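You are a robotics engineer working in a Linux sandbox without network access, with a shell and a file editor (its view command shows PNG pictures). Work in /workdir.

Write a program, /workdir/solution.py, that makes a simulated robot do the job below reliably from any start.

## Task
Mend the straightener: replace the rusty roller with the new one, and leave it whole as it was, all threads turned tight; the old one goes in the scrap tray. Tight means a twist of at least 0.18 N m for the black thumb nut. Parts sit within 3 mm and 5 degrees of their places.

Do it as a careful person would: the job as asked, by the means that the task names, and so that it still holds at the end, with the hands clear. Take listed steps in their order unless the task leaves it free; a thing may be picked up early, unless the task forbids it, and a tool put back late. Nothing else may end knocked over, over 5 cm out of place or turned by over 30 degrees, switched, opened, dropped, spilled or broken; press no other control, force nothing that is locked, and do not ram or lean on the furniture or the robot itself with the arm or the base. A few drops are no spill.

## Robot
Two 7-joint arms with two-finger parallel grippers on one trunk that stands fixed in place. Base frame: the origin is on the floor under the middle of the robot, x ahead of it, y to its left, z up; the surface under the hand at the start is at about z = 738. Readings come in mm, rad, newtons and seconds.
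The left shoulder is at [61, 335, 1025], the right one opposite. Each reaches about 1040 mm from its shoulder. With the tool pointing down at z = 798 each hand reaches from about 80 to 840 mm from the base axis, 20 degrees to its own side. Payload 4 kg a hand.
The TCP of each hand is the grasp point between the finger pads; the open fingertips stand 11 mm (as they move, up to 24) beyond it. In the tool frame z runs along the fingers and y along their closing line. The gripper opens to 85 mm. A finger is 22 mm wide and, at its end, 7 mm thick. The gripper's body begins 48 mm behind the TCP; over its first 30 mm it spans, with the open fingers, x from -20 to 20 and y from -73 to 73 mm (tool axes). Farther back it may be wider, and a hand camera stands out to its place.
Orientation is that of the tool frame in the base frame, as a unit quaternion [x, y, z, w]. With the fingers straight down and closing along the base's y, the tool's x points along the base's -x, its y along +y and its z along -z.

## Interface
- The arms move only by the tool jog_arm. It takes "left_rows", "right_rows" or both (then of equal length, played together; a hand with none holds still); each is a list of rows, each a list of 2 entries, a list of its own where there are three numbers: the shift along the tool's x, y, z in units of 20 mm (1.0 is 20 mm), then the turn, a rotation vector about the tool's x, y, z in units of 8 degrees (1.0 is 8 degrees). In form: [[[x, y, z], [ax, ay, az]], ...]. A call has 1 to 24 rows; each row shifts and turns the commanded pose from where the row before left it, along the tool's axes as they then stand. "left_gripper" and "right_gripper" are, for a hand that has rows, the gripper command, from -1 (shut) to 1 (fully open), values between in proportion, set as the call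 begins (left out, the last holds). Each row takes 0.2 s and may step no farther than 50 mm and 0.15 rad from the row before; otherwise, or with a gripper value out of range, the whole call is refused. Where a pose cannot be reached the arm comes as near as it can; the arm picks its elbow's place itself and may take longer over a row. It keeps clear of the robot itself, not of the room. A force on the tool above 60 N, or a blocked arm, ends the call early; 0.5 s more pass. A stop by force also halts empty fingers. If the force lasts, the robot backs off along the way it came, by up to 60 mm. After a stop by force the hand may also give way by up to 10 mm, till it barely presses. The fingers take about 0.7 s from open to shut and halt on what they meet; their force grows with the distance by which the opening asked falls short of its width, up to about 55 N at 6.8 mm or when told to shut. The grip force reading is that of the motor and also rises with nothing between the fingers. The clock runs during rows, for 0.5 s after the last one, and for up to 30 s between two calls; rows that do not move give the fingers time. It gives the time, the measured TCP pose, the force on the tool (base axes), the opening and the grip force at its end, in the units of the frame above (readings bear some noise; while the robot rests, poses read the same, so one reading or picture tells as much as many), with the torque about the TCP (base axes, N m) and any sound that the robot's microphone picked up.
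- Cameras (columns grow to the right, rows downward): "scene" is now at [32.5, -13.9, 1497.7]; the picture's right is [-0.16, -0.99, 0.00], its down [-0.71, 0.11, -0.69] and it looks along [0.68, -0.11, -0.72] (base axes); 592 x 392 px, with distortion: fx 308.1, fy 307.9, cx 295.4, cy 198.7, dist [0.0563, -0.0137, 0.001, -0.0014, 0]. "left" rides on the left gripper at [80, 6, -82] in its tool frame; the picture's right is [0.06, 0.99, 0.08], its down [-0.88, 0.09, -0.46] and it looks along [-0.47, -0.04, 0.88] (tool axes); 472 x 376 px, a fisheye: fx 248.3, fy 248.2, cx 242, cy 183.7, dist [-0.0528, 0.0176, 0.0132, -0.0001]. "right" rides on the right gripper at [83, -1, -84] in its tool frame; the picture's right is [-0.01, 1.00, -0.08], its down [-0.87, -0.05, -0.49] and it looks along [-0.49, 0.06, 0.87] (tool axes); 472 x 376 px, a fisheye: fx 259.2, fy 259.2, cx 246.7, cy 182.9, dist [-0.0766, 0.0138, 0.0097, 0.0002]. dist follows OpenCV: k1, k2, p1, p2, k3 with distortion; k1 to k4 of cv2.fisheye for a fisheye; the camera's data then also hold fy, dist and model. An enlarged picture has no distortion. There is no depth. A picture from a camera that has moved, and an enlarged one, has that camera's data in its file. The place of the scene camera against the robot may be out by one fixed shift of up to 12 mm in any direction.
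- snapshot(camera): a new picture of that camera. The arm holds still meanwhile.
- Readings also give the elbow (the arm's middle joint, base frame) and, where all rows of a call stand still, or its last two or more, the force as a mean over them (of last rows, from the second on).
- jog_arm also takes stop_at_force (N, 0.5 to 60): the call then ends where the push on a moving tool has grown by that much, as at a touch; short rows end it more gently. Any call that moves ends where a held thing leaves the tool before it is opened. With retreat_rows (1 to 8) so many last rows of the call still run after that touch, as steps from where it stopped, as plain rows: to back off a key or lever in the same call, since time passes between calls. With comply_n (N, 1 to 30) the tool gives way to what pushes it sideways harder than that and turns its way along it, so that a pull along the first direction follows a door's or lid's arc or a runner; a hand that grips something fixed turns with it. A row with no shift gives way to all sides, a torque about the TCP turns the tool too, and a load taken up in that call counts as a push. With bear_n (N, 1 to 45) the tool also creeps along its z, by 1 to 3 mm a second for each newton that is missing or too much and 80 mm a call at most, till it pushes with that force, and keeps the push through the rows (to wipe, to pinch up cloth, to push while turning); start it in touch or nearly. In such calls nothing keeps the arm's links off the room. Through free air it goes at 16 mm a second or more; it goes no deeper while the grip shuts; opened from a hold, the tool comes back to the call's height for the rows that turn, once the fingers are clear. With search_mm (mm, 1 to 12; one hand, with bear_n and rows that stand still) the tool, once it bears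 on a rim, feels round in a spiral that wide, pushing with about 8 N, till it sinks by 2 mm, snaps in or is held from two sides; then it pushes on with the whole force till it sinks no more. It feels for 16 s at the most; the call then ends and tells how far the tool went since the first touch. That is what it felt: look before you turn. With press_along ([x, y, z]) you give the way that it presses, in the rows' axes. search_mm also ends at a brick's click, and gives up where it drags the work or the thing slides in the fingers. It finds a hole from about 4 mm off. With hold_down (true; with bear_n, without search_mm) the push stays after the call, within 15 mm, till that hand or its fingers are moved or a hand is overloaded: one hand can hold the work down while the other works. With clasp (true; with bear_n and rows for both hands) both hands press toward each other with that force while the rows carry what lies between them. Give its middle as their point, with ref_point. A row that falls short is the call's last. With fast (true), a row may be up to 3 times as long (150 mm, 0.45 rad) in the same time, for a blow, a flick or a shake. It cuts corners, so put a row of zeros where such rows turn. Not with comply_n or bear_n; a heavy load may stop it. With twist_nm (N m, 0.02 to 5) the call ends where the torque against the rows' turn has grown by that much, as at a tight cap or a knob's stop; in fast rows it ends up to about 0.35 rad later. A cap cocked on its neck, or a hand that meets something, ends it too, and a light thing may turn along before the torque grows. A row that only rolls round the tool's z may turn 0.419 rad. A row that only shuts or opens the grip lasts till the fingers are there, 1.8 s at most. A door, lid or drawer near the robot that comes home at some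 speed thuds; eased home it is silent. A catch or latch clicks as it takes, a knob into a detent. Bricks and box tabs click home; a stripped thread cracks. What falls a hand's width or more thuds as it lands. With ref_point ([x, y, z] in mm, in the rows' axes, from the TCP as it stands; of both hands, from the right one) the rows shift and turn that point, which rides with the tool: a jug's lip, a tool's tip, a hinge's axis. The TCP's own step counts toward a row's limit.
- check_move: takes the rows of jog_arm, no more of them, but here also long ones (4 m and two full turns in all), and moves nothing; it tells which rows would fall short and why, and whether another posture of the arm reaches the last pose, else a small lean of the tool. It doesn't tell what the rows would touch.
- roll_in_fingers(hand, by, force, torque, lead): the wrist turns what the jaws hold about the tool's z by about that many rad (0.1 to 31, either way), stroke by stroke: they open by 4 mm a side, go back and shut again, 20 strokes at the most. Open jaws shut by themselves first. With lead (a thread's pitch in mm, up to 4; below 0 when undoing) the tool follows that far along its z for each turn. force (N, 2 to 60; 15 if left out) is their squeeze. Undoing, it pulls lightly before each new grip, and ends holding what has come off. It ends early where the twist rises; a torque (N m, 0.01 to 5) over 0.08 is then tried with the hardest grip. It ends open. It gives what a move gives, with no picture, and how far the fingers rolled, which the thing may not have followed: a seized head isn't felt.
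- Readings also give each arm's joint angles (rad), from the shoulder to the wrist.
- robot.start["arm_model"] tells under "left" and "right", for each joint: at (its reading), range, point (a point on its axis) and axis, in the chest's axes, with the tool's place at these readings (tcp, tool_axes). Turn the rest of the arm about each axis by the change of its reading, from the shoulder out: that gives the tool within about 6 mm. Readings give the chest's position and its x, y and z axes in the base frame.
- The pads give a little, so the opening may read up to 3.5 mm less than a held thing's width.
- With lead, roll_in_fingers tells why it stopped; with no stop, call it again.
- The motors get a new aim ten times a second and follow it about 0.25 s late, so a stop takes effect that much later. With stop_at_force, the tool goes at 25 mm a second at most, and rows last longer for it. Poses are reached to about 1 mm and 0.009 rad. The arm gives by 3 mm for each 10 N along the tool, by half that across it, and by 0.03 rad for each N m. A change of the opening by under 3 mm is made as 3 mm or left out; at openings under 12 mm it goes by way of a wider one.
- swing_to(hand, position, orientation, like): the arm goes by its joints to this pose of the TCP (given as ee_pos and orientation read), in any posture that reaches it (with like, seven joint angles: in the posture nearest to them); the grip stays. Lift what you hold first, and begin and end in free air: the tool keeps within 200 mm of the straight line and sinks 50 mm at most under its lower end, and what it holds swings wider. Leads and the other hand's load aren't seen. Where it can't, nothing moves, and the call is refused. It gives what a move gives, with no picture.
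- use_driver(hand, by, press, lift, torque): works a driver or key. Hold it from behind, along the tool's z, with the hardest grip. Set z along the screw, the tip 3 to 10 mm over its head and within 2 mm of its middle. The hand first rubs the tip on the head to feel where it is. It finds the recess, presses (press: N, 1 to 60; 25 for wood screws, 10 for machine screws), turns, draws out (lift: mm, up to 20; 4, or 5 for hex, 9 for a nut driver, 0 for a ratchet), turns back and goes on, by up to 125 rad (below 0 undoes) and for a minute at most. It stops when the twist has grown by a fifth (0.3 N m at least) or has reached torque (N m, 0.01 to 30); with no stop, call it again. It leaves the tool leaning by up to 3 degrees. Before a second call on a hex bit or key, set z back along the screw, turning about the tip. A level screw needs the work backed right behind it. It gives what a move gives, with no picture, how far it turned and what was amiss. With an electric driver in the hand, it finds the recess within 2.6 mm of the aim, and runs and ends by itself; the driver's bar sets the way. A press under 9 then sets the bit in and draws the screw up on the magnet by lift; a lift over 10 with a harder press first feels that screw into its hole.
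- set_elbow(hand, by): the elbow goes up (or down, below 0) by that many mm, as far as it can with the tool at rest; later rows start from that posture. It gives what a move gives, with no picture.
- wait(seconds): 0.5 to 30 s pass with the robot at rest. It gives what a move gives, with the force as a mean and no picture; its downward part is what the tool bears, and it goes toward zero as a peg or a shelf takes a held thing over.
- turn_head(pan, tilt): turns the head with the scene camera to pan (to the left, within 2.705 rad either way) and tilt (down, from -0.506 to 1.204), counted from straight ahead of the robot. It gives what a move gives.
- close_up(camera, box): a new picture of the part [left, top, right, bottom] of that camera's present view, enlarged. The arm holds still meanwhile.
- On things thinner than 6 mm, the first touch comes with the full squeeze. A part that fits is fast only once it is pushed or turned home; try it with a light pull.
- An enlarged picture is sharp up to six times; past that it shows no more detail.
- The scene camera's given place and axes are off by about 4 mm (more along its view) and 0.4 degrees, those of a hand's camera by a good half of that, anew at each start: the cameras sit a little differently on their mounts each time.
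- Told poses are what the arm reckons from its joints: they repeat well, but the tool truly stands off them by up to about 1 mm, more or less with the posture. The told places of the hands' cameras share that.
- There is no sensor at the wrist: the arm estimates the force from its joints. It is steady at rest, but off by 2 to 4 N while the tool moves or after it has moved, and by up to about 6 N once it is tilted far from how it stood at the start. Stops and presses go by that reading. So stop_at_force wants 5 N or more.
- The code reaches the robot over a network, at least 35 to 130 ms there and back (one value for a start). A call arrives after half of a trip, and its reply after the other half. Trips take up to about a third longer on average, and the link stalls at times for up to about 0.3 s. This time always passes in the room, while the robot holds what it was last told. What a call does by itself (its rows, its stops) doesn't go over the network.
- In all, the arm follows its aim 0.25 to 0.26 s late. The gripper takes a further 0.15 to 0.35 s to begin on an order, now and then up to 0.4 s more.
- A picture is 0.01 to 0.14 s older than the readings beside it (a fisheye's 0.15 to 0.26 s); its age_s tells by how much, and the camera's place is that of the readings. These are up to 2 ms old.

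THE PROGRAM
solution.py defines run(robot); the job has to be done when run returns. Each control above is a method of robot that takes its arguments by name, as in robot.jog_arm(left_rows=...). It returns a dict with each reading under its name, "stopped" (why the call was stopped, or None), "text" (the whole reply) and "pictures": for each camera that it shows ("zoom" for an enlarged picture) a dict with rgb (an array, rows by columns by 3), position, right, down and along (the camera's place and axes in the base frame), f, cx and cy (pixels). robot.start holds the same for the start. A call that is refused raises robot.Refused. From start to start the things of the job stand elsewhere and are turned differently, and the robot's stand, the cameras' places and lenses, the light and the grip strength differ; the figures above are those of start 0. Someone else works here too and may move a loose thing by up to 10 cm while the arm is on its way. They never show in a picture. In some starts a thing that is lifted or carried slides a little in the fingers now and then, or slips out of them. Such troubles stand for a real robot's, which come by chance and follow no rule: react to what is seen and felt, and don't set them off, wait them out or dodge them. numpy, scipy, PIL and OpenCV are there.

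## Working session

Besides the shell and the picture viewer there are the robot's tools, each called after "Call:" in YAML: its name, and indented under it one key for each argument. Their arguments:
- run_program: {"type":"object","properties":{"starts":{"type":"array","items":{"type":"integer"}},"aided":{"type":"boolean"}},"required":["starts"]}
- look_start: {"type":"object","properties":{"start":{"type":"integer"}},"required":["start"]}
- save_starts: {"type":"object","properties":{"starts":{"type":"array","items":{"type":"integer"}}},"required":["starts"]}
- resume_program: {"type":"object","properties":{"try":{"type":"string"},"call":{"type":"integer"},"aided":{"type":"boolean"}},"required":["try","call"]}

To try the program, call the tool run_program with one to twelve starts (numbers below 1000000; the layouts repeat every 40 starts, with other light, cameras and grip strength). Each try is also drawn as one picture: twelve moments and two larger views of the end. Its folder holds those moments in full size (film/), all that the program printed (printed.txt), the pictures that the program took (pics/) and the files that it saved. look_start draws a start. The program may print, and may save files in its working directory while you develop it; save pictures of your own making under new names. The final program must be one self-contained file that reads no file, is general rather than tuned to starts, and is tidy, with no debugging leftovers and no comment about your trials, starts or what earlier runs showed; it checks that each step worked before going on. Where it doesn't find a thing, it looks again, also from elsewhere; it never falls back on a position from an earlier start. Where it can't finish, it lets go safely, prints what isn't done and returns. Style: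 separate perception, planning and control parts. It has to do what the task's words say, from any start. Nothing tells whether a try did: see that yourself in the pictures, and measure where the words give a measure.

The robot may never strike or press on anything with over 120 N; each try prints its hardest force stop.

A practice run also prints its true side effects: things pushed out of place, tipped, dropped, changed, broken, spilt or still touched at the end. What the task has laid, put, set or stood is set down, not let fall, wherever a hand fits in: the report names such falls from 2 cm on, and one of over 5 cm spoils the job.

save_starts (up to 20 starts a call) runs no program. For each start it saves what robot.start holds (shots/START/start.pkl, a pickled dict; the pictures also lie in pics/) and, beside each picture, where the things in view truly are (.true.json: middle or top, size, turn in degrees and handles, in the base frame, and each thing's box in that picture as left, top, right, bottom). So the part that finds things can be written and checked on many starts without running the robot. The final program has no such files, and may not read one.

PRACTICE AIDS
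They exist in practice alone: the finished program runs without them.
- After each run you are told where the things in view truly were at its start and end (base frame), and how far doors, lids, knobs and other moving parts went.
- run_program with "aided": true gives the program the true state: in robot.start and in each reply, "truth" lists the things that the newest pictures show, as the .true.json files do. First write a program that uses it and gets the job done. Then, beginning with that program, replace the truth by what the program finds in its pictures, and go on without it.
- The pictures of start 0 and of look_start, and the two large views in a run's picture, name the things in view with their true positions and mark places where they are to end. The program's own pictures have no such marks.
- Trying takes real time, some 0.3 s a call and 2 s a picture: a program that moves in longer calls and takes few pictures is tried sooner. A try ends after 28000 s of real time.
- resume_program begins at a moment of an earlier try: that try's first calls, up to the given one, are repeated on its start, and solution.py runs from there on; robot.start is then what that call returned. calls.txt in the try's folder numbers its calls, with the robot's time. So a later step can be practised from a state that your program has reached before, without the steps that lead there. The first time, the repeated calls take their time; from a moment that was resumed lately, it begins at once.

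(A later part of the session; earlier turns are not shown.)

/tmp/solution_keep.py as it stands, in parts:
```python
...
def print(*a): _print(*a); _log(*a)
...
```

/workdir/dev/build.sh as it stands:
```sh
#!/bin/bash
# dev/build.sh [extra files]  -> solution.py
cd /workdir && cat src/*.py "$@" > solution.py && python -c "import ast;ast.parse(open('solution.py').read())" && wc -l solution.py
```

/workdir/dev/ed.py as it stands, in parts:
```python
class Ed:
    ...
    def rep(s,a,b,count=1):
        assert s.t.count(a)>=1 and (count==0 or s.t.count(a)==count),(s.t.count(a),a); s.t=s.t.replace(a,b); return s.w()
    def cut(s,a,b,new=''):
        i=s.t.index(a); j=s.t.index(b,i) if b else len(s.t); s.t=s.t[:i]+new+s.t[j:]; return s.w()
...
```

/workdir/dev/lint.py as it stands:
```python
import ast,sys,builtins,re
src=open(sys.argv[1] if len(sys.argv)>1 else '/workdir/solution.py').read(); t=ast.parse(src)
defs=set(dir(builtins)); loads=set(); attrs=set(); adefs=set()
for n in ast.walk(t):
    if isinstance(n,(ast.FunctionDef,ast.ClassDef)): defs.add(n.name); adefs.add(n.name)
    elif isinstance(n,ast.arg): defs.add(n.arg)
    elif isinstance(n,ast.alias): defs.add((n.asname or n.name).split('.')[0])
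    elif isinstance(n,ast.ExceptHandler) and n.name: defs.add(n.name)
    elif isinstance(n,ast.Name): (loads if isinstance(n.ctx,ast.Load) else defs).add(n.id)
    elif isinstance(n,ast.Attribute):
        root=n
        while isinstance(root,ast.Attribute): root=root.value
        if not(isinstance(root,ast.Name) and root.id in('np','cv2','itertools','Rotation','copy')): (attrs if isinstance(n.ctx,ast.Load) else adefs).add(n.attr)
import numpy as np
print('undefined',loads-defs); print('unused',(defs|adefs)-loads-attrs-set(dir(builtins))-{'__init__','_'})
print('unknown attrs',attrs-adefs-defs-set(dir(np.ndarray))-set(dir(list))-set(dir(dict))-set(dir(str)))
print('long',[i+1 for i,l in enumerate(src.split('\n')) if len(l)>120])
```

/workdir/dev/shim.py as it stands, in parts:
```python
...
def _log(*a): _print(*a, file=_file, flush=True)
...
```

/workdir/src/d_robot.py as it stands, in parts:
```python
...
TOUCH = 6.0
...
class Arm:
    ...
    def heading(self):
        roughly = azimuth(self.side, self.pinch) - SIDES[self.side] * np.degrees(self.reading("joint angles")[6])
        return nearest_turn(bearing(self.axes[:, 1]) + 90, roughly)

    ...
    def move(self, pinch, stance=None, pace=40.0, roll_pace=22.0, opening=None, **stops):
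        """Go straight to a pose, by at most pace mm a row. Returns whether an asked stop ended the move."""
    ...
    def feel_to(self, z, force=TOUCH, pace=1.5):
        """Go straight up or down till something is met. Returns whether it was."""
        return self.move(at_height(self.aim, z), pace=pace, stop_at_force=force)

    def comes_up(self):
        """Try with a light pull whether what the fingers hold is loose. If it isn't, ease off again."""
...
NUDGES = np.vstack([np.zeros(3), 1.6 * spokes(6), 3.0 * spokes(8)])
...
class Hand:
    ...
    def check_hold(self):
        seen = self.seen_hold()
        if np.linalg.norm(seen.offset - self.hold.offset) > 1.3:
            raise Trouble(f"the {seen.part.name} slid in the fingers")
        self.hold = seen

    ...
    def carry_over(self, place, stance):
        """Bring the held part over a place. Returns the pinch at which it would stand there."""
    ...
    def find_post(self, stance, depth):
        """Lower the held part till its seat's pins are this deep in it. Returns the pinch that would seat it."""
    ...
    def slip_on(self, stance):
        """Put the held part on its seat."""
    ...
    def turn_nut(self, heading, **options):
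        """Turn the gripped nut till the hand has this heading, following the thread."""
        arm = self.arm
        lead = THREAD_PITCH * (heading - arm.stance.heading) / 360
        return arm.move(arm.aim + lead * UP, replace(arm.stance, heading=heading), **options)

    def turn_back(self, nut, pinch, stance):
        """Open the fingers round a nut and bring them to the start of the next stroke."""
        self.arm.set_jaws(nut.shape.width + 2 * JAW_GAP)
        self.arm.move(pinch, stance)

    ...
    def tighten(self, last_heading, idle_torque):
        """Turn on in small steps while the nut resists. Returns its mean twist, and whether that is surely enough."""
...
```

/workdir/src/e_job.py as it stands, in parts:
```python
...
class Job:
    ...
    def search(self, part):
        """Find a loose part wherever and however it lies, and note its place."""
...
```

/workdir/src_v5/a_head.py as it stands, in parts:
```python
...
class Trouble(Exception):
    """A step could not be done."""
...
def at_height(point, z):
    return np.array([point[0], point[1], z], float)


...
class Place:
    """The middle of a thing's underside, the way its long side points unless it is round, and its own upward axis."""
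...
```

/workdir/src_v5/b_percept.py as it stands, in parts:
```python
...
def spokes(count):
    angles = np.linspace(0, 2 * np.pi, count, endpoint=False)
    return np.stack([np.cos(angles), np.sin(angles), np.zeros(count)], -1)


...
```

```bash
cd /workdir && cat > /tmp/n3.py <<'E'
import re,sys,glob
import numpy as np
def vec(s): return np.array([float(x) for x in s.split()])
for run in sys.argv[1:]:
    L=open(run+'/log.txt').read().split('\n'); out=[]
    for i,l in enumerate(L):
        if '> start_nut' in l:
            mv=[]; j=i+1
            while not ('= find_post' in L[j] or L[j].startswith('While')):
                m=re.search(r'mv \[(.*?)\] S\(.*?\) e \[(.*?)\] \[.*?\] F \[(.*?)\]',L[j])
                if m: mv.append((vec(m[1]),vec(m[2]),vec(m[3]),'changed' in L[j]))
                j+=1
            ds=[f'{6-b[1][2]:.1f}'+('s' if b[3] else '') for a,b in zip(mv,mv[1:]) if abs(a[0][2]-b[0][2]-10)<0.25]
            out.append('['+' '.join(ds)+']'+('' if '= find_post' in L[j] else 'X'))
    print(run[5:],*out)
E
python /tmp/n3.py runs/027_*; python /tmp/n3.py runs/0{17,21,22,23,24,25}_* | grep -E "\[[^]]* [^]]*\]" | cut -c1-200; grep -A16 -m1 "> start_nut" runs/027_start15/log.txt | cut -c1-150 | grep -v "find_"
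```

```text
027_start10 [3.4] [3.5]
027_start13 [2.5s] [2.8s]
027_start15 [0.5 -1.5s]X [0.8s 0.6s 0.6s -0.4s -2.2s]X [0.8s -0.9s -0.9s -2.1s -2.5s -3.3s]X [1.1s] [1.0s 0.5s -0.3s -1.2s -1.8s -2.4s -2.7s]X [1.3s]
027_start16 [3.3s] [3.0s]
027_start18 [1.5s] [4.4s]
027_start2 [2.9s] [0.7s 0.7s 0.7s 0.6s 0.9s 3.0s]
027_start21 [3.5] [3.3s]
027_start29 [2.7s] [2.7s]
027_start3 [2.3s] [2.1s]
027_start34 [3.2s] [2.2s]
027_start37 [3.2s] [2.7s]
027_start8 [1.5s] [1.8s]
022_start38 [0.8s 2.4s] [2.5s]
  > start_nut right [S(92,9),S(-28,9)]
    > carry_over right P([673.88  60.85 808.7 ],None) S(92,9)
     #344 658s mv [674.   60.9 855.7] S(92,9) e [-0.2 -0.  -1.3] [ 0.5  0.1 -0. ] F [-0.6 -2.1 -0.6] Tz 0.09 w 23.7  
    = carry_over  -> [673.97, 60.87, 821.23] (0.0s)
    > check_hold right
     > seen_hold right
      #346 pic right [179, 221, 257, 299] TRUTH ('black thumb nut', (674.0, 61.0, 851.0), -2.0, 0)
     = seen_hold  -> Hold([-2.02 -0.03 12.37],None) (0.0s)
    #347 660s mv [673.9  60.9 833.3] S(92,9) e [ 0.2 -0.7 -0.4] [ 0.1 -0.1  0.1] F [ 0.9 -0.6 -1.3] Tz 0.02 w 23.2  [ 0.4  1.2 -0.5  0.4  0.3  1.4  1.
    #348 662s mv [673.9  60.9 823.3] S(92,9) e [-0.1 -0.3  5.5] [-0.   0.1 -0. ] F [-0.5 -1.4  4.4] Tz 0.3 w 23.2  
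    #349 662s mv [673.9  60.9 833.3] S(92,9) e [-0.3 -0.6 -3.6] [ 0.1  0.1 -0. ] F [ 1.8  0.5 -4. ] Tz 0.17 w 23.2  [ 0.4  1.2 -0.5  0.5  0.3  1.4  1.
    > check_hold right
     > seen_hold right
      #351 pic right [179, 218, 258, 297] TRUTH ('black thumb nut', (674.0, 61.0, 828.0), -8.0, 0)
```

```bash
cd /workdir && dev/py - <<'E'
from ed import Ed
d=Ed('d')
if 'def has_caught' not in d.t:
    d.cut('    def find_post(self','    def slip_on(self','''    def find_post(self, stance, is_on):
        """Lower the held part onto its pins, a little to each side in turn. Returns the pinch that would seat it.

        is_on tells whether the part went on; it is given how far the part sank past the pins' tops.
        """
        arm, part = self.arm, self.hold.part
        self.carry_over(part.seat, stance)
        self.check_hold()
        stance = arm.stance
        pinch = part.seat.foot - stance.axes @ self.hold.offset
        entry = pinch[2] + part.post_top - part.seat.foot[2]
        for nudge in NUDGES:
            arm.move(at_height(pinch + nudge, entry + 4))
            arm.move(at_height(pinch + nudge, entry - 6), pace=1.5, stop_at_force=TOUCH)
            if is_on(entry - arm.pinch[2]):
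                return pinch + nudge
            arm.move(at_height(arm.aim, entry + 4), stance)
            self.check_hold()
        raise Trouble(f"the {part.name} does not go on")

''')
    d.rep('self.find_post(stance, depth=4)[2]','self.find_post(stance, lambda depth: depth > 4)[2]')
    d.cut('    def start_nut(self','    def tighten(self','''    def has_caught(self, heading):
        """Press the held nut down and turn it to this heading. Returns whether it then withstands a light pull."""
        arm = self.arm
        arm.feel_to(arm.aim[2] - 1, force=20)
        self.turn_nut(heading, roll_pace=14, twist_nm=0.3)
        arm.move(at_height(arm.aim, arm.pinch[2]))
        return not arm.comes_up()

    def start_nut(self, ends):
        """Start the held nut on its thread, and get ready for the next stroke."""
        nut = self.hold.part
        self.find_post(ends[0], lambda depth: depth > -3 and self.has_caught(ends[1].heading))
        nut.place = self.hold = None
        self.turn_back(nut, self.arm.aim, ends[0])

''')
E
grep -n "def follow_drift" -A9 src/d_robot.py | head -12; dev/build.sh && python dev/lint.py | tail -1 && dev/build.sh dev/shim.py
```

```text
42:    def follow_drift(self, only_height):
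43-        """Draw the tracked pose toward the measured one, since rows only tell steps."""
44-        if only_height:
45-            self.aim = at_height(self.aim, (self.aim[2] + self.pinch[2]) / 2)
46-            return
47-        self.aim = self.aim + 0.3 * (self.pinch - self.aim)
48-        error = Rotation.from_matrix(self.aim_axes.T @ self.axes).as_rotvec()
49-        self.aim_axes = self.aim_axes @ Rotation.from_rotvec(0.15 * error).as_matrix()
50-
51-    def rows_through(self, poses):
1726 solution.py
long []
1801 solution.py
```

```bash
cd /workdir && grep -c "def has_caught" src/d_robot.py && cat > dev/offnut.py <<'E'


# ---- development: aim the second nut off centre to practise the pull test ----
_start_nut = Hand.start_nut
def _off_start_nut(s, ends):
    nut = s.hold.part; seat = nut.seat
    if nut.name.startswith('second'):
        off = 1.4 * spokes(24)[np.random.default_rng().integers(24)]; _log('OFFSET', off)
        nut.seat = Place(seat.foot + off)
    try: return _start_nut(s, ends)
    finally: nut.seat = seat
Hand.start_nut = _off_start_nut
E
dev/build.sh dev/shim.py dev/offnut.py
```

```text
1
1813 solution.py
```

Call:
run_program:
  starts: [15,55,2,18,8,38,21,31]
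  aided: true

```text
start 15: the program ran to its end; ended at 1179 s after 580 calls; force stops 0; side effects: none; picture: runs/028_start15/film.png
truly, at the start (base frame, mm): roller middle [540.0, -86.0, 750.0], turned 21.0 degrees; roller middle [666.0, 5.0, 780.0], turned -84.0 degrees; roller middle [671.0, -48.0, 780.0], turned -84.0 degrees; yellow top plate middle [682.0, -20.0, 803.0], turned -84.0 degrees; black thumb nut middle [674.0, 61.0, 818.0], turned 121.0 degrees; black thumb nut middle [691.0, -102.0, 817.0], turned -84.0 degrees; scrap top [727.0, 295.0, 746.0], turned -84.0 degrees; scrap tray middle [727.0, 295.0, 757.0], turned -84.0 degrees
truly, at the end (base frame, mm): roller middle [696.0, -19.0, 780.0], turned 0.0 degrees; roller middle [701.0, -72.0, 780.0], turned -84.0 degrees; roller middle [666.0, 5.0, 780.0], turned -84.0 degrees; brass spacer middle [666.0, 5.0, 792.0], turned -84.0 degrees; roller middle [671.0, -48.0, 780.0], turned -84.0 degrees; brass spacer middle [671.0, -48.0, 792.0], turned -84.0 degrees; yellow top plate middle [683.0, -20.0, 803.0], turned -84.0 degrees; black thumb nut middle [674.0, 61.0, 817.0], turned -53.0 degrees; black thumb nut middle [691.0, -102.0, 817.0], turned -32.0 degrees; rusty roller middle [727.0, 295.0, 753.0], turned -7.0 degrees; scrap top [727.0, 295.0, 746.0], turned -84.0 degrees
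The first thumb nut is down and tight with 0.41 N m.
The second thumb nut is down and tight with 0.40 N m.
The straightener is mended.

start 55: the program ran to its end; ended at 1180 s after 603 calls; force stops 0; side effects: none; picture: runs/028_start55/film.png
truly, at the start (base frame, mm): roller middle [540.0, -86.0, 750.0], turned 21.0 degrees; roller middle [666.0, 4.0, 780.0], turned -84.0 degrees; roller middle [671.0, -48.0, 780.0], turned -84.0 degrees; yellow top plate middle [682.0, -21.0, 803.0], turned -84.0 degrees; black thumb nut middle [674.0, 61.0, 818.0], turned 121.0 degrees; black thumb nut middle [691.0, -102.0, 817.0], turned -84.0 degrees; scrap top [727.0, 295.0, 746.0], turned -84.0 degrees
truly, at the end (base frame, mm): roller middle [696.0, -19.0, 780.0], turned -3.0 degrees; roller middle [701.0, -72.0, 780.0], turned -84.0 degrees; roller middle [666.0, 4.0, 780.0], turned -84.0 degrees; roller middle [671.0, -48.0, 780.0], turned -84.0 degrees; yellow top plate middle [683.0, -20.0, 803.0], turned -84.0 degrees; black thumb nut middle [674.0, 61.0, 817.0], turned -57.0 degrees; black thumb nut middle [691.0, -102.0, 817.0], turned -24.0 degrees; rusty roller middle [728.0, 297.0, 753.0], turned -7.0 degrees; scrap top [727.0, 295.0, 746.0], turned -84.0 degrees
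The first thumb nut is down and tight with 0.39 N m.
The second thumb nut is down and tight with 0.37 N m.
The straightener is mended.

start 2: the program ran to its end; ended at 911 s after 483 calls; force stops 0; side effects: none; picture: runs/028_start2/film.png
truly, at the start (base frame, mm): roller middle [815.0, -249.0, 739.0], turned -138.0 degrees; roller middle [669.0, -99.0, 769.0], turned -81.0 degrees; roller middle [676.0, -151.0, 769.0], turned -81.0 degrees; yellow top plate middle [686.0, -123.0, 793.0], turned -81.0 degrees; black thumb nut middle [674.0, -43.0, 806.0], turned -81.0 degrees; black thumb nut middle [698.0, -204.0, 807.0], turned 122.0 degrees; scrap top [796.0, 185.0, 736.0], turned -86.0 degrees; scrap tray middle [796.0, 185.0, 747.0], turned -86.0 degrees
truly, at the end (base frame, mm): roller middle [692.0, -69.0, 769.0], turned -81.0 degrees; roller middle [700.0, -121.0, 769.0], turned -136.0 degrees; roller middle [707.0, -173.0, 769.0], turned -81.0 degrees; roller middle [669.0, -99.0, 769.0], turned -81.0 degrees; brass spacer middle [669.0, -99.0, 781.0], turned -81.0 degrees; roller middle [676.0, -151.0, 769.0], turned -81.0 degrees; brass spacer middle [676.0, -151.0, 781.0], turned -81.0 degrees; yellow top plate middle [686.0, -123.0, 793.0], turned -82.0 degrees; black thumb nut middle [674.0, -43.0, 806.0], turned 78.0 degrees; black thumb nut middle [698.0, -204.0, 806.0], turned 43.0 degrees; rusty roller middle [794.0, 189.0, 743.0], turned -26.0 degrees; scrap top [796.0, 185.0, 736.0], turned -86.0 degrees
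While trying to take its spacer off: stopped in row 6 (right hand): the held thing left the tool; the commanded pose is now the measured one
The first thumb nut is down and tight with 0.39 N m.
The second thumb nut is down and tight with 0.65 N m.
The straightener is mended.

start 18: the program ran to its end; ended at 921 s after 479 calls; force stops 0; side effects: none; picture: runs/028_start18/film.png
truly, at the start (base frame, mm): roller middle [614.0, -153.0, 754.0], turned 134.0 degrees; roller middle [577.0, -7.0, 784.0], turned -86.0 degrees; yellow top plate middle [589.0, 20.0, 807.0], turned -86.0 degrees; black thumb nut middle [584.0, 100.0, 821.0], turned -150.0 degrees; black thumb nut middle [594.0, -60.0, 821.0], turned 70.0 degrees; rusty roller middle [574.0, 45.0, 784.0], turned -86.0 degrees; scrap top [695.0, 267.0, 751.0], turned -44.0 degrees; scrap tray middle [695.0, 267.0, 761.0], turned -44.0 degrees; leaflet middle [759.0, -80.0, 875.0], turned -85.0 degrees
truly, at the end (base frame, mm): roller middle [602.0, 21.0, 784.0], turned -86.0 degrees; roller middle [606.0, -31.0, 784.0], turned -86.0 degrees; roller middle [574.0, 45.0, 784.0], turned 113.0 degrees; brass spacer middle [574.0, 45.0, 796.0], turned -92.0 degrees; roller middle [577.0, -7.0, 784.0], turned -86.0 degrees; brass spacer middle [577.0, -7.0, 796.0], turned -86.0 degrees; yellow top plate middle [590.0, 20.0, 807.0], turned -86.0 degrees; black thumb nut middle [584.0, 100.0, 820.0], turned -82.0 degrees; black thumb nut middle [594.0, -60.0, 820.0], turned -62.0 degrees; rusty roller middle [696.0, 269.0, 758.0], turned 12.0 degrees; scrap top [695.0, 267.0, 751.0], turned -44.0 degrees
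While trying to put the new roller on: the new roller is not in the fingers
The first thumb nut is down and tight with 0.40 N m.
The second thumb nut is down and tight with 0.38 N m.
The straightener is mended.

start 8: the program ran to its end; ended at 892 s after 465 calls; force stops 0; side effects: none; picture: runs/028_start8/film.png
truly, at the start (base frame, mm): roller middle [765.0, -178.0, 754.0], turned 103.0 degrees; roller middle [652.0, -184.0, 784.0], turned -105.0 degrees; roller middle [638.0, -235.0, 784.0], turned -105.0 degrees; yellow top plate middle [658.0, -213.0, 807.0], turned -105.0 degrees; black thumb nut middle [679.0, -134.0, 822.0], turned 128.0 degrees; black thumb nut middle [638.0, -291.0, 821.0], turned -105.0 degrees; scrap top [803.0, 0.0, 751.0], turned -131.0 degrees
truly, at the end (base frame, mm): roller middle [671.0, -216.0, 784.0], turned -105.0 degrees; roller middle [658.0, -267.0, 784.0], turned -105.0 degrees; roller middle [652.0, -184.0, 784.0], turned -105.0 degrees; brass spacer middle [652.0, -184.0, 796.0], turned -105.0 degrees; roller middle [638.0, -235.0, 784.0], turned -105.0 degrees; brass spacer middle [638.0, -235.0, 796.0], turned -105.0 degrees; yellow top plate middle [658.0, -213.0, 807.0], turned -105.0 degrees; black thumb nut middle [679.0, -134.0, 821.0], turned -111.0 degrees; black thumb nut middle [638.0, -291.0, 821.0], turned -57.0 degrees; rusty roller middle [804.0, 0.0, 758.0], turned -96.0 degrees; scrap top [803.0, 0.0, 751.0], turned -131.0 degrees
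The first thumb nut is down and tight with 0.37 N m.
The second thumb nut is down and tight with 0.42 N m.
The straightener is mended.

start 38: the program ran to its end; ended at 979 s after 525 calls; force stops 0; side effects: none; picture: runs/028_start38/film.png
truly, at the start (base frame, mm): roller middle [555.0, -208.0, 744.0], turned -155.0 degrees; brass spacer middle [594.0, 11.0, 791.0], turned -88.0 degrees; roller middle [596.0, -47.0, 778.0], turned -88.0 degrees; brass spacer middle [596.0, -47.0, 791.0], turned -88.0 degrees; yellow top plate middle [610.0, -17.0, 804.0], turned -88.0 degrees; black thumb nut middle [607.0, 73.0, 819.0], turned -88.0 degrees; black thumb nut middle [613.0, -107.0, 820.0], turned 56.0 degrees; rusty roller middle [594.0, 11.0, 778.0], turned -88.0 degrees; scrap top [543.0, 212.0, 740.0], turned -71.0 degrees; scrap tray middle [543.0, 212.0, 751.0], turned -71.0 degrees; leaflet middle [848.0, -113.0, 877.0], turned -98.0 degrees
truly, at the end (base frame, mm): roller middle [627.0, -75.0, 778.0], turned -88.0 degrees; roller middle [594.0, 12.0, 778.0], turned -166.0 degrees; brass spacer middle [594.0, 11.0, 791.0], turned -113.0 degrees; roller middle [596.0, -47.0, 778.0], turned -88.0 degrees; brass spacer middle [596.0, -47.0, 791.0], turned -88.0 degrees; yellow top plate middle [610.0, -18.0, 804.0], turned -88.0 degrees; black thumb nut middle [607.0, 73.0, 819.0], turned 78.0 degrees; black thumb nut middle [613.0, -107.0, 819.0], turned -2.0 degrees; rusty roller middle [544.0, 212.0, 748.0], turned -42.0 degrees; scrap top [543.0, 212.0, 740.0], turned -71.0 degrees; scrap tray middle [543.0, 212.0, 751.0], turned -71.0 degrees
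While trying to take the second thumb nut off: stopped in row 9 (right hand): the held thing left the tool; the commanded pose is now the measured one
While trying to put the spacer on: stopped in row 7 (right hand): the held thing left the tool; the commanded pose is now the measured one
The first thumb nut is down and tight with 0.38 N m.
The second thumb nut is down and tight with 0.37 N m.
The straightener is mended.

start 21: the program ran to its end; ended at 1029 s after 504 calls; force stops 0; side effects: none; picture: runs/028_start21/film.png
truly, at the start (base frame, mm): roller middle [578.0, -167.0, 742.0], turned -108.0 degrees; roller middle [674.0, 1.0, 775.0], turned -78.0 degrees; roller middle [685.0, -55.0, 775.0], turned -78.0 degrees; yellow top plate middle [694.0, -24.0, 799.0], turned -78.0 degrees; black thumb nut middle [676.0, 61.0, 814.0], turned -78.0 degrees; black thumb nut middle [711.0, -109.0, 814.0], turned -78.0 degrees; scrap top [559.0, 150.0, 739.0], turned -99.0 degrees; scrap tray middle [559.0, 150.0, 749.0], turned -99.0 degrees
truly, at the end (base frame, mm): roller middle [697.0, 34.0, 775.0], turned -41.0 degrees; roller middle [708.0, -21.0, 775.0], turned -78.0 degrees; roller middle [720.0, -76.0, 775.0], turned -78.0 degrees; roller middle [674.0, 1.0, 775.0], turned -78.0 degrees; brass spacer middle [674.0, 1.0, 787.0], turned -78.0 degrees; roller middle [685.0, -55.0, 775.0], turned -78.0 degrees; brass spacer middle [685.0, -55.0, 787.0], turned -78.0 degrees; yellow top plate middle [694.0, -24.0, 799.0], turned -78.0 degrees; black thumb nut middle [676.0, 61.0, 814.0], turned -51.0 degrees; black thumb nut middle [711.0, -109.0, 814.0], turned 109.0 degrees; rusty roller middle [559.0, 151.0, 746.0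], turned -121.0 degrees; scrap top [559.0, 150.0, 739.0], turned -99.0 degrees
The first thumb nut is down and tight with 0.39 N m.
The second thumb nut is down and tight with 0.42 N m.
The straightener is mended.

start 31: the program ran to its end; ended at 840 s after 435 calls; force stops 0; side effects: none; picture: runs/028_start31/film.png
truly, at the start (base frame, mm): roller middle [590.0, -248.0, 756.0], turned -69.0 degrees; roller middle [617.0, -52.0, 788.0], turned -89.0 degrees; roller middle [618.0, -109.0, 788.0], turned -89.0 degrees; yellow top plate middle [632.0, -81.0, 813.0], turned -89.0 degrees; black thumb nut middle [631.0, 7.0, 828.0], turned -89.0 degrees; black thumb nut middle [634.0, -168.0, 829.0], turned 47.0 degrees; scrap top [549.0, 134.0, 752.0], turned -72.0 degrees; scrap tray middle [549.0, 134.0, 762.0], turned -72.0 degrees
truly, at the end (base frame, mm): roller middle [648.0, -138.0, 788.0], turned 29.0 degrees; roller middle [617.0, -52.0, 788.0], turned -89.0 degrees; brass spacer middle [617.0, -52.0, 801.0], turned -89.0 degrees; roller middle [618.0, -109.0, 788.0], turned -89.0 degrees; brass spacer middle [618.0, -109.0, 801.0], turned -89.0 degrees; yellow top plate middle [633.0, -80.0, 813.0], turned -89.0 degrees; black thumb nut middle [631.0, 7.0, 827.0], turned 78.0 degrees; black thumb nut middle [634.0, -168.0, 827.0], turned -97.0 degrees; rusty roller middle [551.0, 134.0, 759.0], turned -149.0 degrees; scrap top [549.0, 134.0, 752.0], turned -72.0 degrees
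While trying to put the new roller on: the new roller is not in the fingers
The first thumb nut is down and tight with 0.40 N m.
The second thumb nut is down and tight with 0.44 N m.
The straightener is mended.
```

```bash
cd /workdir && rm -rf src_v6 && cp -r src src_v6 && python /tmp/n3.py runs/028_* && python - <<'E'
import re,glob,numpy as np
vec=lambda s:np.array([float(x) for x in s.split()])
for run in sorted(glob.glob('runs/028_*')):
    L=open(run+'/log.txt').read().split('\n'); out=[]
    for i,l in enumerate(L):
        if '> has_caught' in l:
            z=[];j=i+1
            while '= has_caught' not in L[j]:
                m=re.search(r'mv \[(.*?)\] S\(.*?\) e \[(.*?)\] \[.*?\] F \[(.*?)\]',L[j])
                if m: z.append(vec(m[1])[2]+vec(m[2])[2])
                j+=1
            out.append(f"sank {z[0]-z[1]:.1f} rose {z[3]-z[2]:.1f} {L[j].split('-> ')[1][:5]}")
    print(run[5:],' | '.join(out))
E
dev/build.sh && python dev/lint.py; grep -n -i -E "truth|debug|pickle|open\(|chaos|start [0-9]|run 0" solution.py
```

```text
028_start15 [0.0s] [1.8s]
028_start18 [1.4s] [1.2s 4.0s]
028_start2 [2.7s] [3.0s]
028_start21 [3.1s] [0.4s]
028_start31 [4.4s] [4.1s]
028_start38 [3.0s] [2.4s]
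028_start55 [2.3s] [1.7s]
028_start8 [2.1s] [0.2s]
028_start15 sank 0.7 rose 0.0 True  | sank 0.8 rose 0.0 True 
028_start18 sank 3.4 rose 0.0 True  | sank -0.2 rose 6.3 False | sank 0.7 rose 0.1 True 
028_start2 sank 0.8 rose 0.0 True  | sank 0.3 rose 0.0 True 
028_start21 sank 0.1 rose 0.0 True  | sank 0.9 rose 0.0 True 
028_start31 sank 0.6 rose 0.0 True  | sank 1.0 rose 0.0 True 
028_start38 sank 0.6 rose 0.0 True  | sank 0.9 rose 0.0 True 
028_start55 sank -0.1 rose 0.0 True  | sank 0.5 rose 0.0 True 
028_start8 sank 1.1 rose 0.0 True  | sank 3.0 rose 0.0 True 
1726 solution.py
undefined set()
unused {'run'}
unknown attrs {'swing_to', 'apply', 'as_matrix', 'as_rotvec', 'snapshot', 'jog_arm', 'close_up', 'turn_head', 'fun', 'Refused', 'wait'}
long []
```

```bash
cd /workdir && cat src/*.py | cmp - solution.py && echo clean
```

```text
clean
```

Call:
run_program:
  starts: [1000,1001,1002,1003,1004,1005,1006,1007,1008,1009,1010,1011]

```text
start 1000: the program ran to its end; ended at 1130 s after 593 calls; force stops 0; side effects: none; picture: runs/029_start1000/film.png
truly, at the start (base frame, mm): roller middle [671.0, -329.0, 745.0], turned -80.0 degrees; roller middle [684.0, -141.0, 775.0], turned -102.0 degrees; roller middle [672.0, -192.0, 775.0], turned -102.0 degrees; yellow top plate middle [691.0, -169.0, 798.0], turned -102.0 degrees; black thumb nut middle [709.0, -90.0, 813.0], turned -167.0 degrees; black thumb nut middle [674.0, -249.0, 813.0], turned 63.0 degrees; scrap top [807.0, -26.0, 742.0], turned -90.0 degrees
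truly, at the end (base frame, mm): roller middle [716.0, -120.0, 775.0], turned -16.0 degrees; roller middle [693.0, -224.0, 775.0], turned -102.0 degrees; roller middle [684.0, -141.0, 775.0], turned -102.0 degrees; roller middle [672.0, -192.0, 775.0], turned -102.0 degrees; yellow top plate middle [692.0, -169.0, 798.0], turned -102.0 degrees; black thumb nut middle [709.0, -90.0, 812.0], turned -98.0 degrees; black thumb nut middle [674.0, -249.0, 812.0], turned 133.0 degrees; rusty roller middle [807.0, -26.0, 749.0], turned -108.0 degrees; scrap top [807.0, -26.0, 742.0], turned -90.0 degrees
While trying to take the second thumb nut off: stopped in row 9 (right hand): the held thing left the tool; the commanded pose is now the measured one
While trying to take its spacer off: stopped in row 7 (right hand): the held thing left the tool; the commanded pose is now the measured one
While trying to put the new roller on: the new roller is not in the fingers
The first thumb nut is down and tight with 0.44 N m.
The second thumb nut is down and tight with 0.39 N m.
The straightener is mended.

start 1001: the program ran to its end; ended at 817 s after 454 calls; force stops 0; side effects: none; picture: runs/029_start1001/film.png
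truly, at the start (base frame, mm): roller middle [623.0, -47.0, 785.0], turned -95.0 degrees; roller middle [562.0, -289.0, 754.0], turned 102.0 degrees; yellow top plate middle [635.0, -75.0, 808.0], turned -95.0 degrees; black thumb nut middle [642.0, 6.0, 822.0], turned 135.0 degrees; black thumb nut middle [627.0, -157.0, 822.0], turned -95.0 degrees; rusty roller middle [619.0, -100.0, 785.0], turned -95.0 degrees; scrap top [652.0, 127.0, 751.0], turned -118.0 degrees; scrap tray middle [652.0, 127.0, 761.0], turned -118.0 degrees; leaflet middle [902.0, -156.0, 889.0], turned -109.0 degrees
truly, at the end (base frame, mm): roller middle [648.0, -76.0, 785.0], turned -95.0 degrees; roller middle [644.0, -130.0, 785.0], turned -95.0 degrees; roller middle [623.0, -47.0, 785.0], turned -95.0 degrees; brass spacer middle [623.0, -47.0, 797.0], turned -95.0 degrees; roller middle [618.0, -101.0, 785.0], turned 89.0 degrees; brass spacer middle [619.0, -100.0, 797.0], turned -90.0 degrees; yellow top plate middle [635.0, -75.0, 808.0], turned -95.0 degrees; black thumb nut middle [642.0, 6.0, 822.0], turned 87.0 degrees; black thumb nut middle [627.0, -157.0, 822.0], turned 59.0 degrees; rusty roller middle [653.0, 127.0, 758.0], turned -145.0 degrees; scrap top [652.0, 127.0, 751.0], turned -118.0 degrees
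While trying to put the top plate on: the fingers met something on the way down
The first thumb nut is down and tight with 0.40 N m.
The second thumb nut is down and tight with 0.37 N m.
The straightener is mended.

start 1002: the program ran to its end; ended at 987 s after 511 calls; force stops 0; side effects: none; picture: runs/029_start1002/film.png
truly, at the start (base frame, mm): roller middle [815.0, -249.0, 739.0], turned -138.0 degrees; roller middle [669.0, -99.0, 769.0], turned -81.0 degrees; roller middle [676.0, -151.0, 769.0], turned -81.0 degrees; yellow top plate middle [686.0, -123.0, 793.0], turned -81.0 degrees; black thumb nut middle [674.0, -43.0, 806.0], turned -81.0 degrees; black thumb nut middle [698.0, -204.0, 807.0], turned 122.0 degrees; scrap top [796.0, 185.0, 736.0], turned -86.0 degrees
truly, at the end (base frame, mm): roller middle [700.0, -121.0, 769.0], turned -136.0 degrees; roller middle [669.0, -99.0, 769.0], turned -81.0 degrees; roller middle [676.0, -151.0, 769.0], turned -81.0 degrees; yellow top plate middle [687.0, -123.0, 793.0], turned -81.0 degrees; black thumb nut middle [674.0, -43.0, 806.0], turned 82.0 degrees; black thumb nut middle [698.0, -204.0, 806.0], turned 46.0 degrees; rusty roller middle [795.0, 186.0, 743.0], turned -21.0 degrees; scrap top [796.0, 185.0, 736.0], turned -86.0 degrees
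While trying to put the top plate on: the top plate does not go home
The first thumb nut is down and tight with 0.39 N m.
The second thumb nut is down and tight with 0.39 N m.
The straightener is mended.

start 1003: the program ran to its end; ended at 979 s after 500 calls; force stops 0; side effects: none; picture: runs/029_start1003/film.png
truly, at the start (base frame, mm): roller middle [588.0, -109.0, 772.0], turned -97.0 degrees; roller middle [645.0, -242.0, 739.0], turned -63.0 degrees; yellow top plate middle [599.0, -139.0, 798.0], turned -97.0 degrees; black thumb nut middle [610.0, -51.0, 813.0], turned 68.0 degrees; black thumb nut middle [589.0, -227.0, 814.0], turned 135.0 degrees; rusty roller middle [581.0, -166.0, 772.0], turned -97.0 degrees; scrap top [678.0, 137.0, 735.0], turned -108.0 degrees; scrap tray middle [678.0, 137.0, 746.0], turned -108.0 degrees
truly, at the end (base frame, mm): roller middle [607.0, -198.0, 772.0], turned -97.0 degrees; roller middle [588.0, -109.0, 772.0], turned -97.0 degrees; brass spacer middle [588.0, -109.0, 785.0], turned -97.0 degrees; roller middle [581.0, -166.0, 772.0], turned -64.0 degrees; brass spacer middle [581.0, -167.0, 785.0], turned -97.0 degrees; yellow top plate middle [599.0, -139.0, 798.0], turned -97.0 degrees; black thumb nut middle [610.0, -51.0, 812.0], turned -100.0 degrees; black thumb nut middle [589.0, -227.0, 812.0], turned -131.0 degrees; rusty roller middle [680.0, 137.0, 743.0], turned -2.0 degrees; scrap top [678.0, 137.0, 735.0], turned -108.0 degrees
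While trying to put the top plate on: the fingers met something on the way down
The first thumb nut is down and tight with 0.37 N m.
The second thumb nut is down and tight with 0.40 N m.
The straightener is mended.

start 1004: the program ran to its end; ended at 1073 s after 556 calls; force stops 0; side effects: none; picture: runs/029_start1004/film.png
truly, at the start (base frame, mm): roller middle [627.0, -54.0, 741.0], turned 51.0 degrees; roller middle [706.0, -66.0, 771.0], turned -99.0 degrees; roller middle [697.0, -118.0, 771.0], turned -99.0 degrees; brass spacer middle [697.0, -118.0, 783.0], turned -99.0 degrees; yellow top plate middle [715.0, -95.0, 794.0], turned -99.0 degrees; black thumb nut middle [728.0, -15.0, 808.0], turned -99.0 degrees; black thumb nut middle [701.0, -175.0, 809.0], turned 118.0 degrees; scrap top [727.0, 162.0, 738.0], turned -90.0 degrees; scrap tray middle [727.0, 162.0, 749.0], turned -90.0 degrees
truly, at the end (base frame, mm): roller middle [737.0, -44.0, 771.0], turned 98.0 degrees; roller middle [720.0, -149.0, 771.0], turned -99.0 degrees; roller middle [706.0, -66.0, 771.0], turned -99.0 degrees; roller middle [697.0, -118.0, 771.0], turned -99.0 degrees; brass spacer middle [697.0, -118.0, 783.0], turned -99.0 degrees; yellow top plate middle [715.0, -94.0, 794.0], turned -100.0 degrees; black thumb nut middle [728.0, -15.0, 808.0], turned -136.0 degrees; black thumb nut middle [701.0, -175.0, 808.0], turned -97.0 degrees; rusty roller middle [728.0, 164.0, 745.0], turned -111.0 degrees; scrap top [727.0, 162.0, 738.0], turned -90.0 degrees
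The first thumb nut is down and tight with 0.38 N m.
While trying to screw the second thumb nut tight: the second thumb nut is not in the fingers
The second thumb nut is down and tight with 0.42 N m.
The straightener is mended.

start 1005: the program ran to its end; ended at 1018 s after 555 calls; force stops 0; side effects: none; picture: runs/029_start1005/film.png
truly, at the start (base frame, mm): roller middle [672.0, -172.0, 776.0], turned -99.0 degrees; roller middle [540.0, -391.0, 746.0], turned 82.0 degrees; yellow top plate middle [682.0, -200.0, 799.0], turned -99.0 degrees; black thumb nut middle [694.0, -121.0, 813.0], turned -15.0 degrees; black thumb nut middle [670.0, -279.0, 812.0], turned -99.0 degrees; rusty roller middle [664.0, -224.0, 776.0], turned -99.0 degrees; scrap top [771.0, 126.0, 743.0], turned -113.0 degrees
truly, at the end (base frame, mm): roller middle [687.0, -253.0, 776.0], turned -99.0 degrees; roller middle [672.0, -172.0, 776.0], turned -99.0 degrees; brass spacer middle [672.0, -172.0, 788.0], turned -99.0 degrees; roller middle [665.0, -224.0, 776.0], turned 40.0 degrees; brass spacer middle [664.0, -224.0, 788.0], turned -104.0 degrees; yellow top plate middle [682.0, -200.0, 799.0], turned -99.0 degrees; black thumb nut middle [694.0, -121.0, 812.0], turned 82.0 degrees; black thumb nut middle [670.0, -279.0, 812.0], turned 73.0 degrees; rusty roller middle [773.0, 124.0, 750.0], turned -16.0 degrees; scrap top [771.0, 126.0, 743.0], turned -113.0 degrees
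While trying to put the rusty roller in the scrap tray: stopped in row 8 (right hand): the held thing left the tool; the commanded pose is now the measured one
While trying to put the rusty roller in the scrap tray: stopped in row 9 (right hand): the held thing left the tool; the commanded pose is now the measured one
While trying to put the new roller on: stopped in row 4 (right hand): the held thing left the tool; the commanded pose is now the measured one
While trying to screw the first thumb nut tight: the first thumb nut is not in the fingers
The first thumb nut is down and tight with 0.38 N m.
The second thumb nut is down and tight with 0.39 N m.
The straightener is mended.

start 1006: the program ran to its end; ended at 1264 s after 641 calls; force stops 0; side effects: none; picture: runs/029_start1006/film.png
truly, at the start (base frame, mm): roller middle [673.0, -23.0, 785.0], turned -78.0 degrees; brass spacer middle [685.0, -79.0, 798.0], turned -78.0 degrees; yellow top plate middle [694.0, -48.0, 810.0], turned -78.0 degrees; black thumb nut middle [675.0, 37.0, 825.0], turned 23.0 degrees; black thumb nut middle [712.0, -134.0, 824.0], turned -78.0 degrees; rusty roller middle [685.0, -79.0, 785.0], turned -78.0 degrees; scrap top [664.0, 168.0, 748.0], turned -99.0 degrees; scrap tray middle [664.0, 168.0, 759.0], turned -99.0 degrees
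truly, at the end (base frame, mm): roller middle [673.0, -23.0, 785.0], turned -78.0 degrees; roller middle [685.0, -79.0, 785.0], turned 92.0 degrees; yellow top plate middle [694.0, -48.0, 810.0], turned -78.0 degrees; black thumb nut middle [675.0, 37.0, 824.0], turned -66.0 degrees; black thumb nut middle [712.0, -134.0, 824.0], turned 100.0 degrees; rusty roller middle [663.0, 168.0, 756.0], turned -28.0 degrees; scrap top [664.0, 168.0, 748.0], turned -99.0 degrees
The first thumb nut is down and tight with 0.44 N m.
The second thumb nut is down and tight with 0.39 N m.
The straightener is mended.

start 1007: the program ran to its end; ended at 1006 s after 513 calls; force stops 0; side effects: none; picture: runs/029_start1007/film.png
truly, at the start (base frame, mm): roller middle [597.0, -115.0, 779.0], turned -97.0 degrees; roller middle [524.0, -97.0, 745.0], turned -92.0 degrees; brass spacer middle [589.0, -175.0, 793.0], turned -97.0 degrees; yellow top plate middle [608.0, -147.0, 806.0], turned -97.0 degrees; black thumb nut middle [620.0, -56.0, 821.0], turned -97.0 degrees; black thumb nut middle [597.0, -238.0, 821.0], turned -97.0 degrees; rusty roller middle [589.0, -175.0, 779.0], turned -97.0 degrees; scrap top [681.0, 181.0, 741.0], turned -65.0 degrees; scrap tray middle [681.0, 181.0, 752.0], turned -65.0 degrees
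truly, at the end (base frame, mm): roller middle [616.0, -208.0, 779.0], turned -97.0 degrees; roller middle [597.0, -115.0, 779.0], turned -97.0 degrees; brass spacer middle [597.0, -115.0, 793.0], turned -97.0 degrees; roller middle [589.0, -175.0, 779.0], turned -128.0 degrees; brass spacer middle [590.0, -175.0, 793.0], turned -102.0 degrees; yellow top plate middle [609.0, -147.0, 805.0], turned -97.0 degrees; black thumb nut middle [620.0, -56.0, 821.0], turned 63.0 degrees; black thumb nut middle [597.0, -238.0, 821.0], turned 61.0 degrees; rusty roller middle [681.0, 179.0, 749.0], turned 1.0 degrees; scrap top [681.0, 181.0, 741.0], turned -65.0 degrees
The first thumb nut is down and tight with 0.40 N m.
The second thumb nut is down and tight with 0.39 N m.
The straightener is mended.

start 1008: the program ran to its end; ended at 1105 s after 593 calls; force stops 0; side effects: none; picture: runs/029_start1008/film.png
truly, at the start (base frame, mm): roller middle [765.0, -178.0, 754.0], turned 103.0 degrees; roller middle [652.0, -184.0, 784.0], turned -105.0 degrees; roller middle [638.0, -235.0, 784.0], turned -105.0 degrees; brass spacer middle [638.0, -235.0, 796.0], turned -105.0 degrees; yellow top plate middle [658.0, -213.0, 807.0], turned -105.0 degrees; black thumb nut middle [679.0, -134.0, 822.0], turned 128.0 degrees; black thumb nut middle [638.0, -291.0, 821.0], turned -105.0 degrees; scrap top [803.0, 0.0, 751.0], turned -131.0 degrees
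truly, at the end (base frame, mm): roller middle [658.0, -267.0, 784.0], turned -105.0 degrees; roller middle [652.0, -184.0, 784.0], turned -105.0 degrees; roller middle [638.0, -235.0, 784.0], turned -105.0 degrees; brass spacer middle [638.0, -235.0, 796.0], turned -105.0 degrees; yellow top plate middle [659.0, -212.0, 807.0], turned -105.0 degrees; black thumb nut middle [679.0, -134.0, 821.0], turned -32.0 degrees; black thumb nut middle [638.0, -291.0, 821.0], turned -31.0 degrees; rusty roller middle [804.0, 0.0, 758.0], turned -97.0 degrees; scrap top [803.0, 0.0, 751.0], turned -131.0 degrees
While trying to take the first thumb nut off: stopped in row 12 (right hand): the held thing left the tool; the commanded pose is now the measured one
While trying to take its spacer off: stopped in row 7 (right hand): the held thing left the tool; the commanded pose is now the measured one
The first thumb nut is down and tight with 0.41 N m.
While trying to screw the second thumb nut tight: stopped in row 4 (right hand): the held thing left the tool; the commanded pose is now the measured one
The second thumb nut is down and tight with 0.39 N m.
The straightener is mended.

start 1009: the program ran to its end; ended at 861 s after 432 calls; force stops 0; side effects: none; picture: runs/029_start1009/film.png
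truly, at the start (base frame, mm): roller middle [608.0, -468.0, 749.0], turned 180.0 degrees; roller middle [628.0, -164.0, 784.0], turned -99.0 degrees; roller middle [618.0, -224.0, 784.0], turned -99.0 degrees; yellow top plate middle [638.0, -197.0, 810.0], turned -99.0 degrees; black thumb nut middle [653.0, -105.0, 826.0], turned -99.0 degrees; black thumb nut middle [624.0, -288.0, 826.0], turned -99.0 degrees; scrap top [591.0, 110.0, 745.0], turned -78.0 degrees; scrap tray middle [591.0, 110.0, 755.0], turned -78.0 degrees; leaflet middle [883.0, -329.0, 874.0], turned -108.0 degrees
truly, at the end (base frame, mm): roller middle [644.0, -259.0, 784.0], turned -74.0 degrees; roller middle [628.0, -164.0, 784.0], turned -99.0 degrees; brass spacer middle [628.0, -164.0, 798.0], turned -99.0 degrees; roller middle [618.0, -224.0, 784.0], turned -99.0 degrees; brass spacer middle [618.0, -224.0, 798.0], turned -99.0 degrees; yellow top plate middle [638.0, -197.0, 810.0], turned -99.0 degrees; black thumb nut middle [653.0, -105.0, 826.0], turned 38.0 degrees; black thumb nut middle [624.0, -288.0, 826.0], turned 36.0 degrees; rusty roller middle [591.0, 110.0, 753.0], turned 28.0 degrees; scrap top [591.0, 110.0, 745.0], turned -78.0 degrees
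The first thumb nut is down and tight with 0.38 N m.
The second thumb nut is down and tight with 0.37 N m.
The straightener is mended.

start 1010: the program ran to its end; ended at 963 s after 484 calls; force stops 0; side effects: none; picture: runs/029_start1010/film.png
truly, at the start (base frame, mm): roller middle [643.0, -232.0, 741.0], turned 94.0 degrees; roller middle [682.0, -44.0, 773.0], turned -94.0 degrees; brass spacer middle [682.0, -44.0, 786.0], turned -94.0 degrees; roller middle [678.0, -100.0, 773.0], turned -94.0 degrees; yellow top plate middle [694.0, -73.0, 798.0], turned -94.0 degrees; black thumb nut middle [700.0, 13.0, 812.0], turned -94.0 degrees; black thumb nut middle [689.0, -159.0, 814.0], turned 129.0 degrees; scrap top [676.0, 172.0, 738.0], turned -110.0 degrees; scrap tray middle [676.0, 172.0, 749.0], turned -110.0 degrees
truly, at the end (base frame, mm): roller middle [709.0, -74.0, 773.0], turned -94.0 degrees; roller middle [705.0, -130.0, 773.0], turned 172.0 degrees; roller middle [682.0, -44.0, 773.0], turned -94.0 degrees; brass spacer middle [682.0, -44.0, 786.0], turned -94.0 degrees; roller middle [678.0, -100.0, 773.0], turned -94.0 degrees; brass spacer middle [678.0, -100.0, 786.0], turned -94.0 degrees; yellow top plate middle [694.0, -73.0, 798.0], turned -94.0 degrees; black thumb nut middle [700.0, 13.0, 812.0], turned -26.0 degrees; black thumb nut middle [689.0, -159.0, 812.0], turned -50.0 degrees; rusty roller middle [677.0, 174.0, 745.0], turned -121.0 degrees; scrap top [676.0, 172.0, 738.0], turned -110.0 degrees
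The first thumb nut is down and tight with 0.39 N m.
The second thumb nut is down and tight with 0.41 N m.
The straightener is mended.

start 1011: the program ran to its end; ended at 845 s after 459 calls; force stops 0; side effects: none; picture: runs/029_start1011/film.png
truly, at the start (base frame, mm): roller middle [541.0, -62.0, 745.0], turned -101.0 degrees; roller middle [593.0, 24.0, 780.0], turned -87.0 degrees; brass spacer middle [593.0, 24.0, 793.0], turned -87.0 degrees; roller middle [596.0, -37.0, 780.0], turned -87.0 degrees; brass spacer middle [596.0, -37.0, 793.0], turned -87.0 degrees; yellow top plate middle [610.0, -6.0, 806.0], turned -87.0 degrees; black thumb nut middle [605.0, 87.0, 823.0], turned -13.0 degrees; black thumb nut middle [616.0, -98.0, 822.0], turned 87.0 degrees; scrap top [546.0, 234.0, 741.0], turned -32.0 degrees; scrap tray middle [546.0, 234.0, 752.0], turned -32.0 degrees
truly, at the end (base frame, mm): roller middle [625.0, -5.0, 780.0], turned -136.0 degrees; roller middle [629.0, -65.0, 780.0], turned -87.0 degrees; roller middle [593.0, 24.0, 780.0], turned -87.0 degrees; brass spacer middle [593.0, 24.0, 793.0], turned -87.0 degrees; roller middle [596.0, -37.0, 780.0], turned -87.0 degrees; brass spacer middle [596.0, -37.0, 793.0], turned -87.0 degrees; yellow top plate middle [610.0, -6.0, 806.0], turned -87.0 degrees; black thumb nut middle [605.0, 87.0, 821.0], turned 30.0 degrees; black thumb nut middle [616.0, -98.0, 821.0], turned -27.0 degrees; rusty roller middle [546.0, 234.0, 749.0], turned -43.0 degrees; scrap top [546.0, 234.0, 741.0], turned -32.0 degrees; scrap tray middle [546.0, 234.0, 752.0], turned -32.0 degrees
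While trying to put the new roller on: stopped in row 3 (right hand): the held thing left the tool; the commanded pose is now the measured one
While trying to put the top plate on: stopped in row 3 (right hand): the held thing left the tool; the commanded pose is now the measured one
The first thumb nut is down and tight with 0.42 N m.
The second thumb nut is down and tight with 0.37 N m.
The straightener is mended.
```

```bash
cd /workdir && ls runs/029_start1002 runs/029_start1002/film; python -c "
from PIL import Image; print(Image.open('runs/029_start1002/film.png').size)"; ls runs/029_start1002/pics/*.png | wc -l; ls runs/029_start1006/pics/*.png | wc -l; head -3 runs/029_start1002/calls.txt | cut -c1-250
```

```text
runs/029_start1002:
calls.txt
film
film.png
pics
printed.txt
solution.py

runs/029_start1002/film:
00_0s.png
01_32s.png
02_71s.png
03_104s.png
04_150s.png
05_219s.png
06_350s.png
07_482s.png
08_627s.png
09_738s.png
10_861s.png
11_987s.png
(1280, 1000)
50
52
1 3.1 s jog_arm
2 6.1 s jog_arm
3 12.8 s swing_to
```

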